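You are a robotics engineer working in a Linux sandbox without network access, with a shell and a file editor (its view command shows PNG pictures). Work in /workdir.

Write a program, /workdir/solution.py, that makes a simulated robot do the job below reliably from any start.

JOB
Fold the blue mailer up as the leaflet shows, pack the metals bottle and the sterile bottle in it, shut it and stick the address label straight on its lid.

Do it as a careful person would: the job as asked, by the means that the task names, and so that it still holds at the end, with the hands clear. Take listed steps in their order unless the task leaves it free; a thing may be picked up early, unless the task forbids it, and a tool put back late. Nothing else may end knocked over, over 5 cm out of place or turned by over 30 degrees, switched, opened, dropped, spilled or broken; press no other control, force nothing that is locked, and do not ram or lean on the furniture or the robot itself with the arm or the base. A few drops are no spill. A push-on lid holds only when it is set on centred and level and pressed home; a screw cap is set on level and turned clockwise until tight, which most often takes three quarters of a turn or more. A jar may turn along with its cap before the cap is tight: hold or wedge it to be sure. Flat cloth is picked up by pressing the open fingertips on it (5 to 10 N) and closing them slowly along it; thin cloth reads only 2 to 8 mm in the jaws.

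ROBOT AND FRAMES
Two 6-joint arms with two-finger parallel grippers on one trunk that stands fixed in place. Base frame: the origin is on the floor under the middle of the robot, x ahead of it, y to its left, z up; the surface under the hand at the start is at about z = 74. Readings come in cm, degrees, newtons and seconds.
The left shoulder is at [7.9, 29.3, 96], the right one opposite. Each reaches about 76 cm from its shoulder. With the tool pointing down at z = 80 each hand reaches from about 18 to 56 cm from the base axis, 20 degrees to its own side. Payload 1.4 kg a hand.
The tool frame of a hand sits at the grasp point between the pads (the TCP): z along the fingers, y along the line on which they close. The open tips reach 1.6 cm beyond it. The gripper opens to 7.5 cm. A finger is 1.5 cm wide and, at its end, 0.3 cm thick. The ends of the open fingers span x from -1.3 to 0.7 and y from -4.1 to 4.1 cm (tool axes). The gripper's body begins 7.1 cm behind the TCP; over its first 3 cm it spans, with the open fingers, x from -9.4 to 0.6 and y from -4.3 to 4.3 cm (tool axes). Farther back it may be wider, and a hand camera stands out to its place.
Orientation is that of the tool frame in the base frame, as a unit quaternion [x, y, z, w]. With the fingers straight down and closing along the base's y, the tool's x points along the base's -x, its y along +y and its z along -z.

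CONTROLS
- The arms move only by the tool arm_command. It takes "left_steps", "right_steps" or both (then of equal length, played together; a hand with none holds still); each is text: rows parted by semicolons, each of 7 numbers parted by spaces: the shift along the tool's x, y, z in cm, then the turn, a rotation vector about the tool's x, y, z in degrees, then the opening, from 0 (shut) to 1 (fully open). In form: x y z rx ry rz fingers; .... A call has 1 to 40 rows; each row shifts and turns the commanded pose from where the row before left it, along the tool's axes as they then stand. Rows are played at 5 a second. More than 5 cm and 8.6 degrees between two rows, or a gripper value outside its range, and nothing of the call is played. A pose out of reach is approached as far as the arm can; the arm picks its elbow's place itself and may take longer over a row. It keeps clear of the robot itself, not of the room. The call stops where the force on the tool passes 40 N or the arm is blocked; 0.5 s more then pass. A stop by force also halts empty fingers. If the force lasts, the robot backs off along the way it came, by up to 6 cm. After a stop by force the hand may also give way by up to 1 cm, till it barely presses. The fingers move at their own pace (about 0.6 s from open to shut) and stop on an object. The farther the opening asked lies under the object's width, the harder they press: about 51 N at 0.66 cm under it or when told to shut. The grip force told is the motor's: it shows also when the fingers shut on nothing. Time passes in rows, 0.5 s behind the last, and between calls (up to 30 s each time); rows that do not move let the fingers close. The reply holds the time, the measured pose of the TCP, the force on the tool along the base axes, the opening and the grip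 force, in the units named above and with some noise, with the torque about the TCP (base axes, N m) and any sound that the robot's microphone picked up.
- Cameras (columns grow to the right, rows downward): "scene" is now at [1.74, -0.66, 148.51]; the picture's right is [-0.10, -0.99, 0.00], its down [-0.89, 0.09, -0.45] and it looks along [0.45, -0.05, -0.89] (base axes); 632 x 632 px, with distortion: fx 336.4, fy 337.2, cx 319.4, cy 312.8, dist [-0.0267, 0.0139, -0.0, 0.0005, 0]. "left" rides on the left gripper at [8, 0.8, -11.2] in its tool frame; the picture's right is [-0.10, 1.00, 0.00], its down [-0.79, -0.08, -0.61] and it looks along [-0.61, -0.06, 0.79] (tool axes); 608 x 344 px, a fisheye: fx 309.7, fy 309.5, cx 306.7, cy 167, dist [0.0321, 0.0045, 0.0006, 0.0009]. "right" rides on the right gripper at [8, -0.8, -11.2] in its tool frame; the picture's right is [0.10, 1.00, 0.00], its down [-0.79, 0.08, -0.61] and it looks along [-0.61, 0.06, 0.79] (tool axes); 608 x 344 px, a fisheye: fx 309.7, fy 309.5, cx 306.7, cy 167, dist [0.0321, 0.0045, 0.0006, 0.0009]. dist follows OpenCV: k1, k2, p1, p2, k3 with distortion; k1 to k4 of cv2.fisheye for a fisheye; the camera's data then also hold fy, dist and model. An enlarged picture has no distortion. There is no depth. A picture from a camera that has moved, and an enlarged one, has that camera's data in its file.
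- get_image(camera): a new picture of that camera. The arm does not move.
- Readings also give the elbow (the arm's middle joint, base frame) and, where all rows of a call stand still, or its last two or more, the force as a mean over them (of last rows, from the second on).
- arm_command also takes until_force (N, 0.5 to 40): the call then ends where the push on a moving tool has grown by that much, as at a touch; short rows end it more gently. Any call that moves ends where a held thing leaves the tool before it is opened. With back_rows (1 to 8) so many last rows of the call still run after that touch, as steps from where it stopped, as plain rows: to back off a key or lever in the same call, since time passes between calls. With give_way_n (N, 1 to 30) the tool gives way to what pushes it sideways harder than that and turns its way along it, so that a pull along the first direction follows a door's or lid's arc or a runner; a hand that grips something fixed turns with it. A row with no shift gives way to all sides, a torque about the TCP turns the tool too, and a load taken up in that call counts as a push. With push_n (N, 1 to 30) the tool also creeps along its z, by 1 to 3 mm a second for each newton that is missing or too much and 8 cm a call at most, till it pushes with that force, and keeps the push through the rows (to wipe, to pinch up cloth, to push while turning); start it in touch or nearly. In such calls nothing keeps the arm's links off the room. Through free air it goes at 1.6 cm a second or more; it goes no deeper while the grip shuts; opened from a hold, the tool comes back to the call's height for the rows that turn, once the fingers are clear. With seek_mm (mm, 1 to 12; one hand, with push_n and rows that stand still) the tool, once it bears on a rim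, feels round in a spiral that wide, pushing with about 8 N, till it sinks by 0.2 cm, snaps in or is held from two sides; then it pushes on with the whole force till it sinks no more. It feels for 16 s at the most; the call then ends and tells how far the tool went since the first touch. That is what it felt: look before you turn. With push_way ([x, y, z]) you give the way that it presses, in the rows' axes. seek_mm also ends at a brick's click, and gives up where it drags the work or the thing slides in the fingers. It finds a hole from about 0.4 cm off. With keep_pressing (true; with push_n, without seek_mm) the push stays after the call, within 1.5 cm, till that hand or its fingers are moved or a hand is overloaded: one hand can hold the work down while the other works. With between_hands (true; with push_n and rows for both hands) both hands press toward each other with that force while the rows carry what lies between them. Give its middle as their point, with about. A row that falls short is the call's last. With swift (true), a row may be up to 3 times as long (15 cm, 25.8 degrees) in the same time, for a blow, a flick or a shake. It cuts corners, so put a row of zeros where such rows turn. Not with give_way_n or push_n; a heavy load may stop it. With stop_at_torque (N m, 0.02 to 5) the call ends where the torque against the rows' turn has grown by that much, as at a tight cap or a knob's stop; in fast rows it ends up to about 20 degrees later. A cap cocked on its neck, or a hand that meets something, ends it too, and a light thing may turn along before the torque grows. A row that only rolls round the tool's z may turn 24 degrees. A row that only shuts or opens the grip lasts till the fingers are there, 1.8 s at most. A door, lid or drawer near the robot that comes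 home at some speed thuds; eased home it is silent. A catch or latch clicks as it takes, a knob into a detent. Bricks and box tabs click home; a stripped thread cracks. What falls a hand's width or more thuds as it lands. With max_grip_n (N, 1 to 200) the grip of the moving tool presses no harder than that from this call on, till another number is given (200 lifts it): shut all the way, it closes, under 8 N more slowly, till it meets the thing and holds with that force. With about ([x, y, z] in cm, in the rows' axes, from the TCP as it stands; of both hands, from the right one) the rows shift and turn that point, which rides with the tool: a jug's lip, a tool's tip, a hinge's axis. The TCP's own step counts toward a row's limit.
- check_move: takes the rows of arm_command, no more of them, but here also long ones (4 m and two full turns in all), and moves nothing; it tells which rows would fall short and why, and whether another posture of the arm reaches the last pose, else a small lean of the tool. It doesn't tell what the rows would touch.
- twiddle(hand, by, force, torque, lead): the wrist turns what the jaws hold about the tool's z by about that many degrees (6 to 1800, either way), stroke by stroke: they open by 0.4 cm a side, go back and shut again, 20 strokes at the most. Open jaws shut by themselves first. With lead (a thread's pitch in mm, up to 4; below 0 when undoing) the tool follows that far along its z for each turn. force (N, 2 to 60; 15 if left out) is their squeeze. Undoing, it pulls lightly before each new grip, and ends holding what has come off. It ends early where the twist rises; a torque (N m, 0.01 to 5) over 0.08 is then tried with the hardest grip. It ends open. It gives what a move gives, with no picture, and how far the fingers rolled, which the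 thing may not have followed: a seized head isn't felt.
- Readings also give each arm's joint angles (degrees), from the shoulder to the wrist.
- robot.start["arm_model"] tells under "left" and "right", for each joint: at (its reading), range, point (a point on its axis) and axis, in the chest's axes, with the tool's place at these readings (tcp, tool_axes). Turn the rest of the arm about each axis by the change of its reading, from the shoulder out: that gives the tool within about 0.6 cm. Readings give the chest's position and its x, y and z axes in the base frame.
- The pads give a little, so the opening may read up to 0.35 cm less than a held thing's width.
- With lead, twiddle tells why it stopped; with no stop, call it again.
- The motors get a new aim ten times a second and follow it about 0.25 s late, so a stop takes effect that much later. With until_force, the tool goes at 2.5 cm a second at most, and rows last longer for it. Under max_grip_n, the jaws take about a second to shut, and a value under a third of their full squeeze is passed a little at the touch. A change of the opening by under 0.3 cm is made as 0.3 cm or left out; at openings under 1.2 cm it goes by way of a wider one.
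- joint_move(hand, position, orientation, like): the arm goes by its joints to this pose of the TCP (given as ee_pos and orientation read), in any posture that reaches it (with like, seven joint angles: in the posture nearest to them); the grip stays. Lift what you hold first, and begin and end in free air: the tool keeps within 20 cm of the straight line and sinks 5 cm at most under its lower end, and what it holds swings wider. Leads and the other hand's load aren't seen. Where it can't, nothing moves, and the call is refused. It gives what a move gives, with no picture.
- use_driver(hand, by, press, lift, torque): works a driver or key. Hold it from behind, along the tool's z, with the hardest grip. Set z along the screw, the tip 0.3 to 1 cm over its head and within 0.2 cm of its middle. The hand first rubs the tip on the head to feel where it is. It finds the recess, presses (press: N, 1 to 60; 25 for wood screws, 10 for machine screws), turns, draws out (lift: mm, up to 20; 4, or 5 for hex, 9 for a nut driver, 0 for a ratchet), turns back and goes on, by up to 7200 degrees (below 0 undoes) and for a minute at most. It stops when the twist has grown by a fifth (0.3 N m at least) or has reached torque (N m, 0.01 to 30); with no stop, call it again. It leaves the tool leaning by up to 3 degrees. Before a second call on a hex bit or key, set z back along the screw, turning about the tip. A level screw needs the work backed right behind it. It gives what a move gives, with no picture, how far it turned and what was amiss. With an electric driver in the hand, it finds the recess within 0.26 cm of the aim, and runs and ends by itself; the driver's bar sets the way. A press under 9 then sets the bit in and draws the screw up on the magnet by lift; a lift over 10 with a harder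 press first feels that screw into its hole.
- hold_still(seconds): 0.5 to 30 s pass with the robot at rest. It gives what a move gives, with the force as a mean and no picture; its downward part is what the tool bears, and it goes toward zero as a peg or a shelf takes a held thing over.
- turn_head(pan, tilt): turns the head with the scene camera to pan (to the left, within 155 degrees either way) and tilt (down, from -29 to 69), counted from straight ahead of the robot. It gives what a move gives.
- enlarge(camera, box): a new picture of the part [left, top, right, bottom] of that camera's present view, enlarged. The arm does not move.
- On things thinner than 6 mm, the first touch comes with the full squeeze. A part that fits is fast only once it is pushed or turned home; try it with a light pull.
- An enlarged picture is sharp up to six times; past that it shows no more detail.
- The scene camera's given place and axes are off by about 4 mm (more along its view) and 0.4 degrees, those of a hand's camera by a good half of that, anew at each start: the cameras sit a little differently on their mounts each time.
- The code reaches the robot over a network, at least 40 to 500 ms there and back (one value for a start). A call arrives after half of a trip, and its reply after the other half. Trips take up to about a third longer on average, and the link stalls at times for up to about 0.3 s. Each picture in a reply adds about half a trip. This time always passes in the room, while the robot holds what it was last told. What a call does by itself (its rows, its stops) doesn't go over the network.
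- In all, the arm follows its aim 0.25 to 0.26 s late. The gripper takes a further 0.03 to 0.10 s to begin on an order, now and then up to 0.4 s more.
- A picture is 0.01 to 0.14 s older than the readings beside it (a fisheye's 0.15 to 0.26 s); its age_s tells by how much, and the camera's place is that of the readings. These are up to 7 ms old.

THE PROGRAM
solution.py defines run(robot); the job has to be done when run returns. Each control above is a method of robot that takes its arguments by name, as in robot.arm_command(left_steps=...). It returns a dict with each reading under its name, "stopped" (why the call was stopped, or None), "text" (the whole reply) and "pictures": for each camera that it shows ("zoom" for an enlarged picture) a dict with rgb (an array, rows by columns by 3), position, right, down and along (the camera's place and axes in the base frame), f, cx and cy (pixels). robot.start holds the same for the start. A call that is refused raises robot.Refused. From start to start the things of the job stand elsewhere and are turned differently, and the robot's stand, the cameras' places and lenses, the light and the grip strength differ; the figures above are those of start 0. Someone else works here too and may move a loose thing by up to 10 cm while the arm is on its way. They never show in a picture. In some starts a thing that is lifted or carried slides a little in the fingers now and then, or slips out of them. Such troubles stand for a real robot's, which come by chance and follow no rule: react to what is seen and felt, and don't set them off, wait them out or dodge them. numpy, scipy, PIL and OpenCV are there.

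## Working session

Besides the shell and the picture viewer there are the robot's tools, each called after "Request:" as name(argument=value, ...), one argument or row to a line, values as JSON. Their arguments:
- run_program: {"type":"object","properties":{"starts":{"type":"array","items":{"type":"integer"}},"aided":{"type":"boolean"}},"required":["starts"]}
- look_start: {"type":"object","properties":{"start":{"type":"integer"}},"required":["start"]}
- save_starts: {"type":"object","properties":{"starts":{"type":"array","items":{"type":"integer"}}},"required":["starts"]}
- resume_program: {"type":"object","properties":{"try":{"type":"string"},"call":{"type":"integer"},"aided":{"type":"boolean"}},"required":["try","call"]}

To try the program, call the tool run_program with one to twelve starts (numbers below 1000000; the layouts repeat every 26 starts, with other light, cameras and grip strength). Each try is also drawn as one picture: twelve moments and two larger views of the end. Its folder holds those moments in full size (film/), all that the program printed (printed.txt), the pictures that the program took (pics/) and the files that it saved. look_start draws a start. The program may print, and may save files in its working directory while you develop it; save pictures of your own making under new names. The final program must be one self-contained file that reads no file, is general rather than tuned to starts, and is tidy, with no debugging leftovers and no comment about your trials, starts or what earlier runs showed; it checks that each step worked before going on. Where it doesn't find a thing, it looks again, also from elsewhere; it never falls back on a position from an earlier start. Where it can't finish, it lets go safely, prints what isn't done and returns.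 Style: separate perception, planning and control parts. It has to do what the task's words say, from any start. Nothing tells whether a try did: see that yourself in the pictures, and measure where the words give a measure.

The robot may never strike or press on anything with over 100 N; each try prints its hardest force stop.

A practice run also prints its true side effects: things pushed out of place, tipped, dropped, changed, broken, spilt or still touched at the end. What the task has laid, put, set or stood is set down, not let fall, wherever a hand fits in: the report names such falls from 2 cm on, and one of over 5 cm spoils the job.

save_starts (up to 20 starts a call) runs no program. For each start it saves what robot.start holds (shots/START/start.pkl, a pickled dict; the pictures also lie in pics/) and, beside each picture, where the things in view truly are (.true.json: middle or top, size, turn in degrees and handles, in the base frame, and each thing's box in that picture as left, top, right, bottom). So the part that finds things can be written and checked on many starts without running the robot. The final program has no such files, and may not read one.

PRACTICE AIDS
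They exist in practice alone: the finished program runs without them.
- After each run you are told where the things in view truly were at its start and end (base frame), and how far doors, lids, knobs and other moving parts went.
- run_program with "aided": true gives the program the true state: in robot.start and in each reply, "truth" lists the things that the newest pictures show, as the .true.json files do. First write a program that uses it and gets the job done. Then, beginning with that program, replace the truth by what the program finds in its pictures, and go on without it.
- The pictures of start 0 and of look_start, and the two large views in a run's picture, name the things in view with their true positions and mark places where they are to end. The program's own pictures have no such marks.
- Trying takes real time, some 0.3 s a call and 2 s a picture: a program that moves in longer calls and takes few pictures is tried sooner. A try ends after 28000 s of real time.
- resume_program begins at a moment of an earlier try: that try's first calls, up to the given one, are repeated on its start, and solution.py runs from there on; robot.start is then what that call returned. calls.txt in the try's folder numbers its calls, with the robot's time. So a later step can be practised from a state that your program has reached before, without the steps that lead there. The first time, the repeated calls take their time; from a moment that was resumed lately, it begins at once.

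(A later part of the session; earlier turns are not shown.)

```bash
cd /workdir; cat runs/086_start20/log.txt
```

```text
== 0 finding the things
 look#7 (37.0 6.2 -92)d[-0.1  0.5]-0 ov0.98 
 find#8 label [ 40. -43. 284.] d [-0.5  0.4] -1
 find#9 metals  [ 35.  37. 121.] d [-0.2  0.7] -1
 find#10 sterile [55. 33. -3.] d [-0.1  0.8] 1
   done #10 t0 cpu3
== 1 laying the blank square
   done #10 t0 cpu0
== 2 checking the arms against the blank
 look#11 (37.0 6.2 -92)d[-0.1  0.5]-0 ov0.98 
 calibrate#12-40 left 0.48 [ 0.5 -0.8  1.3  4.2  0.3  1.6] [ 2.   0.8 -0.6]
 look#42 (36.8 6.1 -92)d[-0.3  0.4]-0 ov0.97 
 calibrate#42-70 right 0.52 [-0.1 -0.8  0.4 -1.7  1.   1.6] [-1.3  0.6 -0.5]
 look#72 (36.8 6.1 -92)d[-0.3  0.4]-0 ov0.97 
   done #72 t0 cpu8
== 3 raising the front and back walls
  STOP 79 stopped in row 1 (left hand): the held thing left the tool; the commanded pose is now the measured one
  !prise#72-79: stopped in row 1 (left hand): the held thing left the tool; the commanded pose i
 look#84 (37.1 6.1 -93)d[-0.3  0.4]-1 ov0.97 front=6?
 prise#84-93 left 37
 look#95 (37.3 6.1 -93)d[-0.3  0.5]+0 ov0.98 front=16?
 prise#95-104 left 36
 look#106 (37.4 5.6 -92)d[-0.3  0.5]+0 ov0.98 LBE=10
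 prise#106-115 left 42
 look#117 (37.8 5.0 -92)d[-0.4  0.5]-0 ov0.97 LBE=19
 prise#117-126 left 49
 look#128 (37.0 5.0 -94)d[-0.4  0.5]-1 ov0.97 back=18?
 push_round#134-152 right back 0.0
 look#156 (37.2 4.9 -94)d[-0.2  0.4]-1 ov0.98 back=53? LBE=22(26) RBE=0 RW=21
 slide#156-165 5/5 -> [ 44.   4. -94.]
 look#168 (44.5 4.0 -93)d[-0.3  0.5]-1 ov0.97 
 push_round#179-192 left front 0.0
 look#196 (44.7 3.9 -93)d[-0.3  0.5]-0 ov0.97 front=54?(59) LFE=1
 push_round#202-215 left front 0.0
 look#219 (44.7 3.9 -93)d[-0.3  0.4]-0 ov0.97 front=55?(60) LFE=1 RFE=-0
 push_round#225-236 left front 0.0
 look#240 (44.7 3.9 -93)d[-0.3  0.4]-0 ov0.97 front=56?
 push_round#246-259 left front 0.0
 look#263 (44.7 3.9 -93)d[-0.3  0.4]-0 ov0.97 front=55? RFE=-0
GAVE UP the front wall does not stay up
```

```bash
cd /workdir && wc -l p/*.py dev.py devtools.py && cat p/10_geometry.py
```

```text
   385 p/10_geometry.py
   465 p/20_perception.py
   733 p/30_planning.py
   237 p/40_control.py
    54 p/45_scene.py
   250 p/48_hands.py
   347 p/50_job.py
   110 dev.py
    24 devtools.py
  2605 total
"""Folds a roll-end mailer, packs two bottles in it, shuts it and labels it.

The file has five parts: geometry and models, perception, planning, control, and the job itself.
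Lengths are in cm, angles in degrees and forces in N. Places on the mailer are (u, v, w): u runs along the
base to its right end, v from the front wall to the lid, and w upward.
"""
import contextlib
import dataclasses
import functools
import itertools

import cv2
import numpy as np
from scipy.ndimage import map_coordinates
from scipy.optimize import least_squares
from scipy.spatial.distance import cdist
from scipy.spatial.transform import Rotation

# ======================================================================================================
# Geometry and models
# ======================================================================================================

X, Y, Z = np.eye(3)
TABLE = 74.0
HANDS = ('left', 'right')
SIDE = {'left': -1, 'right': 1}
OTHER = {'left': 'right', 'right': 'left'}
TIP = 1.6
JAW = 7.5


class Trouble(Exception):
    """A step did not work."""


def unit(v):
    v = np.asarray(v, float)
    return v / np.linalg.norm(v)


def sin(degrees):
    return np.sin(np.radians(degrees))


def cos(degrees):
    return np.cos(np.radians(degrees))


def wrap(degrees, period=360.0):
    return (degrees + period / 2) % period - period / 2


def rot(axis, degrees):
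    x, y, z = unit(axis)
    k = np.array([[0, -z, y], [z, 0, -x], [-y, x, 0]])
    return np.eye(3) + sin(degrees) * k + (1 - cos(degrees)) * k @ k


def turn_of(rotvec):
    return Rotation.from_rotvec(np.radians(rotvec)).as_matrix()


def rotvec_of(matrix):
    return np.degrees(Rotation.from_matrix(matrix).as_rotvec())


def angle_about(axis, a, b):
    """The signed angle that turns a to b, seen along the axis."""
    return np.degrees(np.arctan2(axis @ np.cross(a, b), a @ b - (a @ axis) * (b @ axis)))


def attitude(hand, inward=0.0, forward=0.0, roll=0.0):
    """Tool axes in (u, v, w), mirrored for the two hands.

    With all angles zero the fingers point down, the jaws close along u and the camera faces the robot. Roll
    turns the camera to the hand's outer side; then the fingers swing toward the middle and toward the lid.
    """
    side = SIDE[hand]
    down = np.column_stack([-Y, -X, -Z])
    return rot(X, forward) @ rot(Y, side * inward) @ rot(Z, side * roll) @ down


def _mirrored(half):
    return half + [(-u, v) for u, v in half[::-1]]


def _panel_table():
    """Name -> (parent, a point of the crease, the flat direction away from the crease, outline).

    The base and the back wall have no parent: the blank rests on the crease between them, and may tip about it.
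    """
    notch = [(-1.1, -10.3), (-.75, -9.5), (0, -9.2), (.75, -9.5), (1.1, -10.3)]
    tuck = [(8.35, 20.64), (8.35, 22.9), (8.15, 23.8), (7.7, 24.5), (7.0, 24.95), (6.1, 25.1)]
    table = {
        'base': (None, (0, 5.3), (0, -1), _mirrored([(9.58, -5.3), (9.58, 5.3)])),
        'front': ('base', (0, -5.3), (0, -1), notch + _mirrored([(9.4, -10.3), (9.4, -5.3)])),
        'back': (None, (0, 5.3), (0, 1), _mirrored([(9.4, 5.3), (9.4, 10.3)])),
        'lid': ('back', (0, 10.3), (0, 1), _mirrored([(8.78, 10.3), (8.78, 20.64)])),
        'tuck': ('lid', (0, 20.64), (0, 1), _mirrored(tuck)),
    }
    ear = [(9.35, 5.45), (13.9, 5.45), (14.3, 5.9), (14.3, 8.6), (11.8, 10.05), (9.35, 10.15)]
    wing = [(8.76, 10.4), (10, 10.85), (11.5, 12.4), (12.95, 14.9), (12.95, 18.7), (8.76, 20.2)]
    for hand, s in SIDE.items():
        parts = {
            'front ear': ('front', 9.35, [(u, -v) for u, v in ear]),
            'back ear': ('back', 9.35, ear),
            'outer': ('base', 9.58, [(9.58, -5.4), (14.58, -5.4), (14.58, 5.4), (9.58, 5.4)]),
            'top': (hand + ' outer', 14.58, [(14.58, -5.1), (15.06, -5.1), (15.06, 5.1), (14.58, 5.1)]),
            'inner': (hand + ' top', 15.06, [(15.06, -5.1), (19.97, -4.8), (19.97, 4.8), (15.06, 5.1)]),
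            'wing': ('lid', 8.76, wing),
        }
        for name, (parent, crease, outline) in parts.items():
            table[hand + ' ' + name] = (parent, (s * crease, 0), (s, 0), [(s * u, v) for u, v in outline])
    return table


def _scatter(outline, step=1.0):
    """Points all over a flat outline."""
    corners = np.array(outline, np.float32)
    inside = [point for point in itertools.product(*map(np.arange, corners.min(0) + step / 2, corners.max(0), (step, step)))
              if cv2.pointPolygonTest(corners, tuple(map(float, point)), False) > 0]
    rim = [np.linspace(a, b, int(np.linalg.norm(b - a) / step) + 2) for a, b in zip(corners, np.roll(corners, -1, 0))]
    return np.vstack(rim + inside)


def _flat_picture():
    picture = np.full((800, 900), -1, np.int16)
    for number, panel in enumerate(PANELS.values()):
        cv2.fillPoly(picture, [np.round((np.array(panel[3]) + (22, 12)) * 20).astype(np.int32)], number)
    return picture


def panel_at(flat_points):
    """The number of the panel at each point (u, v) of the flat blank; -1 where there is no card."""
    column, row = np.clip(np.round((flat_points + (22, 12)) * 20), 0, (899, 799)).astype(int).T
    return FLAT_PICTURE[row, column]


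def lineage(name):
    """A panel and those on which it hangs."""
    return [] if name is None else [name] + lineage(PANELS[name][0])


PANELS = _panel_table()
FLAT_PICTURE = _flat_picture()
SCATTER = {name: _scatter(panel[3]) for name, panel in PANELS.items()}
CARD = 0.16
BOTTLE = 3.4
FEEDER_TOP = 7.5
LID_TOP = 5.1
LABEL_PLACE = 2.0
FACING = -90.0


def grid(*ranges):
    return np.array(list(itertools.product(*ranges)), float)


class Frame:
    """The place and heading of a thing on the table; places in it are (u, v, w), with w counted from the table."""

    def __init__(self, x, y, yaw):
        self.origin = np.array([x, y, TABLE])
        self.yaw = yaw
        self.axes = rot(Z, yaw)

    @property
    def pose(self):
        return np.array([*self.origin[:2], self.yaw])

    def way(self, *direction):
        return self.axes @ np.array(direction, float)

    def world(self, place):
        return self.origin + np.asarray(place, float) @ self.axes.T

    def local(self, point):
        return (np.asarray(point, float) - self.origin) @ self.axes

    def aim(self, place, axes, gap=None, push=(0, 0, 0)):
        return Aim(self.world(place), self.axes @ axes, gap, self.way(*push))

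    def balls(self, places, radius):
        """Balls (x, y, z, radius) round places of the frame."""
        return np.c_[self.world(places), np.full(len(places), radius)]


class Mailer(Frame):
    """The place and heading of the mailer's base, and the angle of each crease (0 is flat)."""

    def __init__(self, x, y, yaw, angles=None):
        super().__init__(x, y, yaw)
        self.angles = dict.fromkeys(PANELS, 0.0) | (angles or {})
        self._frames = {}

    def folded(self, angles):
        return Mailer(*self.pose, self.angles | angles)

    def moved(self, x, y, yaw):
        return Mailer(x, y, yaw, self.angles)

    def resting_on(self, name):
        """The mailer tipped so that its base, or else its back wall, lies on the table."""
        bend = self.angles['base'] + self.angles['back']
        return self.folded({'base': bend, 'back': bend} | {name: 0.0})

    def frame(self, name):
        """Rotation and shift that take flat (u, v, 0) points of a panel's middle plane to folded (u, v, w)."""
        if name not in self._frames:
            parent, crease, away, _ = PANELS[name]
            turn, shift = self.frame(parent) if parent else (np.eye(3), Z * CARD / 2)
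            fold = rot((away[1], -away[0], 0), self.angles[name])
            pivot = np.array([*crease, 0.0])
            self._frames[name] = turn @ fold, shift + turn @ (pivot - fold @ pivot)
        return self._frames[name]

    def on(self, name, u, v, inside=0.0):
        """Where the flat point (u, v) of a panel is, as (u, v, w); inside shifts it along the inner normal."""
        turn, shift = self.frame(name)
        return turn @ np.array([u, v, inside]) + shift

    def normal(self, name):
        return self.frame(name)[0][:, 2]

    def placed(self, name, flat_points):
        """Where flat points of a panel are in the base frame."""
        turn, shift = self.frame(name)
        return self.world(np.asarray(flat_points) @ turn[:, :2].T + shift)

    def outline(self, name):
        return self.placed(name, PANELS[name][3])

    def first_hit(self, eye, points):
        """At which part of its length each ray from the eye to a point first meets card."""
        eye, rays = self.local(eye), (points - eye) @ self.axes
        first = np.full(len(points), np.inf)
        for number, name in enumerate(PANELS):
            turn, shift = self.frame(name)
            start, ways = (eye - shift) @ turn, rays @ turn
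            parts = -start[2] / (ways[:, 2] + 1e-12)
            hit = (panel_at(start[:2] + parts[:, None] * ways[:, :2]) == number) & (parts > 0)
            first = np.where(hit, np.minimum(first, parts), first)
        return first

    def cloud(self):
        return np.vstack([self.placed(name, points) for name, points in SCATTER.items()])


class Chain:
    """Kinematics of one arm, from the arm model that the robot gives."""

    USED = [0, 1, 3, 4, 5, 6]

    def __init__(self, start, hand):
        model = start['arm_model'][hand]
        chest, origin = np.array(start['chest axes']).T, np.array(start['chest position'])
        self.q0 = np.array(model['at'])[self.USED]
        self.limits = np.array(model['range'])[self.USED]
        self.points = np.array(model['point'])[self.USED] @ chest.T + origin
        self.axes = np.array([unit(chest @ axis) for axis in np.array(model['axis'])[self.USED]])
        self.p0 = chest @ np.array(model['tcp']) + origin
        self.r0 = Rotation.from_matrix(chest @ np.array(model['tool_axes']).T).as_matrix()
        self.skew = np.array([np.cross(np.eye(3), axis) for axis in self.axes])
        self.skew2 = self.skew @ self.skew
        wrist = self.points[5] + self.axes[5] * ((self.points[4] - self.points[5]) @ self.axes[5])
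        self.wrist = self.r0.T @ (wrist - self.p0)

    def links(self, q):
        """The TCP, the tool's axes, and a point and the axis of each joint."""
        a = np.radians(q - self.q0)[:, None, None]
        turns = np.eye(3) + np.sin(a) * self.skew + (1 - np.cos(a)) * self.skew2
        r, t, points, axes = np.eye(3), np.zeros(3), np.empty((6, 3)), np.empty((6, 3))
        for i in range(6):
            points[i], axes[i] = r @ self.points[i] + t, r @ self.axes[i]
            r = r @ turns[i]
            t = points[i] - r @ self.points[i]
        return r @ self.p0 + t, r @ self.r0, points, axes

    def pose(self, q):
        return self.links(q)[:2]

    def jacobian(self, q):
        p, r, points, axes = self.links(q)
        return p, r, np.vstack([np.cross(axes, p - points).T, axes.T])

    def closed_form(self, p, r):
        """Elbow-up joint angles for a pose, and how many degrees they keep from the nearest limit."""
        pts, ax = self.points, self.axes
        wrist0 = self.p0 + self.r0 @ self.wrist
        wrist = p + r @ self.wrist
        d = np.zeros(6)
        d[0] = angle_about(ax[0], wrist0 - pts[0], wrist - pts[0])
        back = rot(ax[0], -d[0])
        wrist, r = pts[0] + back @ (wrist - pts[0]), back @ r
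        link0, link = wrist0 - pts[3], unit(r[:, 2] - ax[1] * (r[:, 2] @ ax[1]))
        pitch = angle_about(ax[1], link0, link)
        reach = wrist - link * np.linalg.norm(link0) - pts[1]
        upper, fore = pts[2] - pts[1], pts[3] - pts[2]
        a, b = np.linalg.norm(upper), np.linalg.norm(fore)
        bend = (reach @ reach - a * a - b * b) / (2 * a * b)
        bend0 = angle_about(ax[1], upper, fore)
        elbow = np.copysign(np.degrees(np.arccos(np.clip(bend, -1, 1))), bend0) - bend0
        d[1] = angle_about(ax[1], upper + rot(ax[1], elbow) @ fore, reach)
        d[2] = elbow * np.sign(ax[2] @ ax[1])
        d[3] = wrap(pitch - d[1] - elbow) * np.sign(ax[3] @ ax[1])
        r = rot(ax[1], -pitch) @ r
        d[4] = angle_about(ax[4], self.r0[:, 2], r[:, 2])
        d[5] = angle_about(ax[5], self.r0[:, 0], rot(ax[4], -d[4]) @ r[:, 0])
        middle = self.limits.mean(1)
        q = middle + wrap(self.q0 + d - middle)
        spare = np.minimum(q - self.limits[:, 0], self.limits[:, 1] - q).min()
        return q, min(spare, (0.95 - bend) * 100)

    def load(self, q):
        """Roughly the torque (N m) that the arm's weight puts on each joint."""
        p, r, points, axes = self.links(q)
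        masses = [(1, 1.4, points[1:3].mean(0)), (2, 1.0, points[2:4].mean(0)), (3, .45, points[4]),
                  (4, .4, points[5]), (5, .7, p + r @ np.array([-4, 0, -9.0]))]
        torque = np.zeros(6)
        for joint, mass, centre in masses:
            arms = (centre - points[:joint + 1]) / 100
            torque[:joint + 1] += 9.81 * mass * (arms[:, 0] * axes[:joint + 1, 1] - arms[:, 1] * axes[:joint + 1, 0])
        return torque

    def solve(self, p, r, q):
        """Joint angles near q for a pose, and the distance that is left."""
        weight = np.array([1, 1, 1, 15, 15, 15.0])
        for _ in range(30):
            at, axes, jac = self.jacobian(q)
            error = np.r_[p - at, np.radians(rotvec_of(r @ axes.T))] * weight
            if np.abs(error).max() < 2e-3:
                break
            jac = jac * weight[:, None]
            step = np.degrees(np.linalg.solve(jac.T @ jac + 0.05 * np.eye(6), jac.T @ error))
            q = np.clip(q + step * min(1, 25 / np.abs(step).max()), *self.limits.T)
        return q, np.linalg.norm(error)


class Errors:
    """How an arm's true joint angles and camera mount differ from what is read.

    The 27 values are, for each joint, an offset, a give under load and half the backlash; then a shift and a
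    turn of the camera on its mount; and last a shift of the whole arm.
    """

    USUAL = np.r_[np.zeros(6), 0, .13, .2, .5, .8, 0, -.15, -.08, -.03, -.05, -.03, -.08, np.zeros(9)]
    USUAL_LOAD = np.array([0, 11, 5.4, .5, 0, 0])
    SPREAD = np.r_[.7, .8, 1.2, 3, 2, 2.5, 1e-3, .015, .025, .15, .15, 1e-3, [.03] * 6, [.2] * 3, [.25] * 3, 1.5, 1.5, .8]

    def __init__(self, values=USUAL):
        self.values = np.array(values, float)
        self.offset, self.give, self.backlash, mount = self.values[:24].reshape(4, 6)
        self.shift, self.turn, self.base = mount[:3], turn_of(mount[3:]), self.values[24:]

    def slack(self, load, sense):
        return self.offset + self.give * (load - self.USUAL_LOAD) + self.backlash * sense


class Aim:
    """A place for the point midway between the fingertips, with the tool's axes and the jaws' gap.

    The tool is to exert the force push and, about that point, the torque twist (N cm).
    """

    def __init__(self, tip, axes, gap=None, push=(0, 0, 0), twist=(0, 0, 0)):
        self.tip, self.axes, self.gap = np.asarray(tip, float), axes, gap
        self.push, self.twist = np.asarray(push, float), np.asarray(twist, float)

    @property
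    def tcp(self):
        return self.tip - TIP * self.axes[:, 2]

    def but(self, shift=(0, 0, 0), gap=None, push=(0, 0, 0)):
        """This aim, shifted, and with no force unless one is given."""
        return Aim(self.tip + shift, self.axes, self.gap if gap is None else gap, push)

    def with_gap(self, gap):
        return Aim(self.tip, self.axes, gap, self.push, self.twist)

    def toward(self, other, part):
        def mix(name):
            return getattr(self, name) * (1 - part) + getattr(other, name) * part

        axes = self.axes @ turn_of(part * rotvec_of(self.axes.T @ other.axes))
        return Aim(mix('tip'), axes, mix('gap'), mix('push'), mix('twist'))
```

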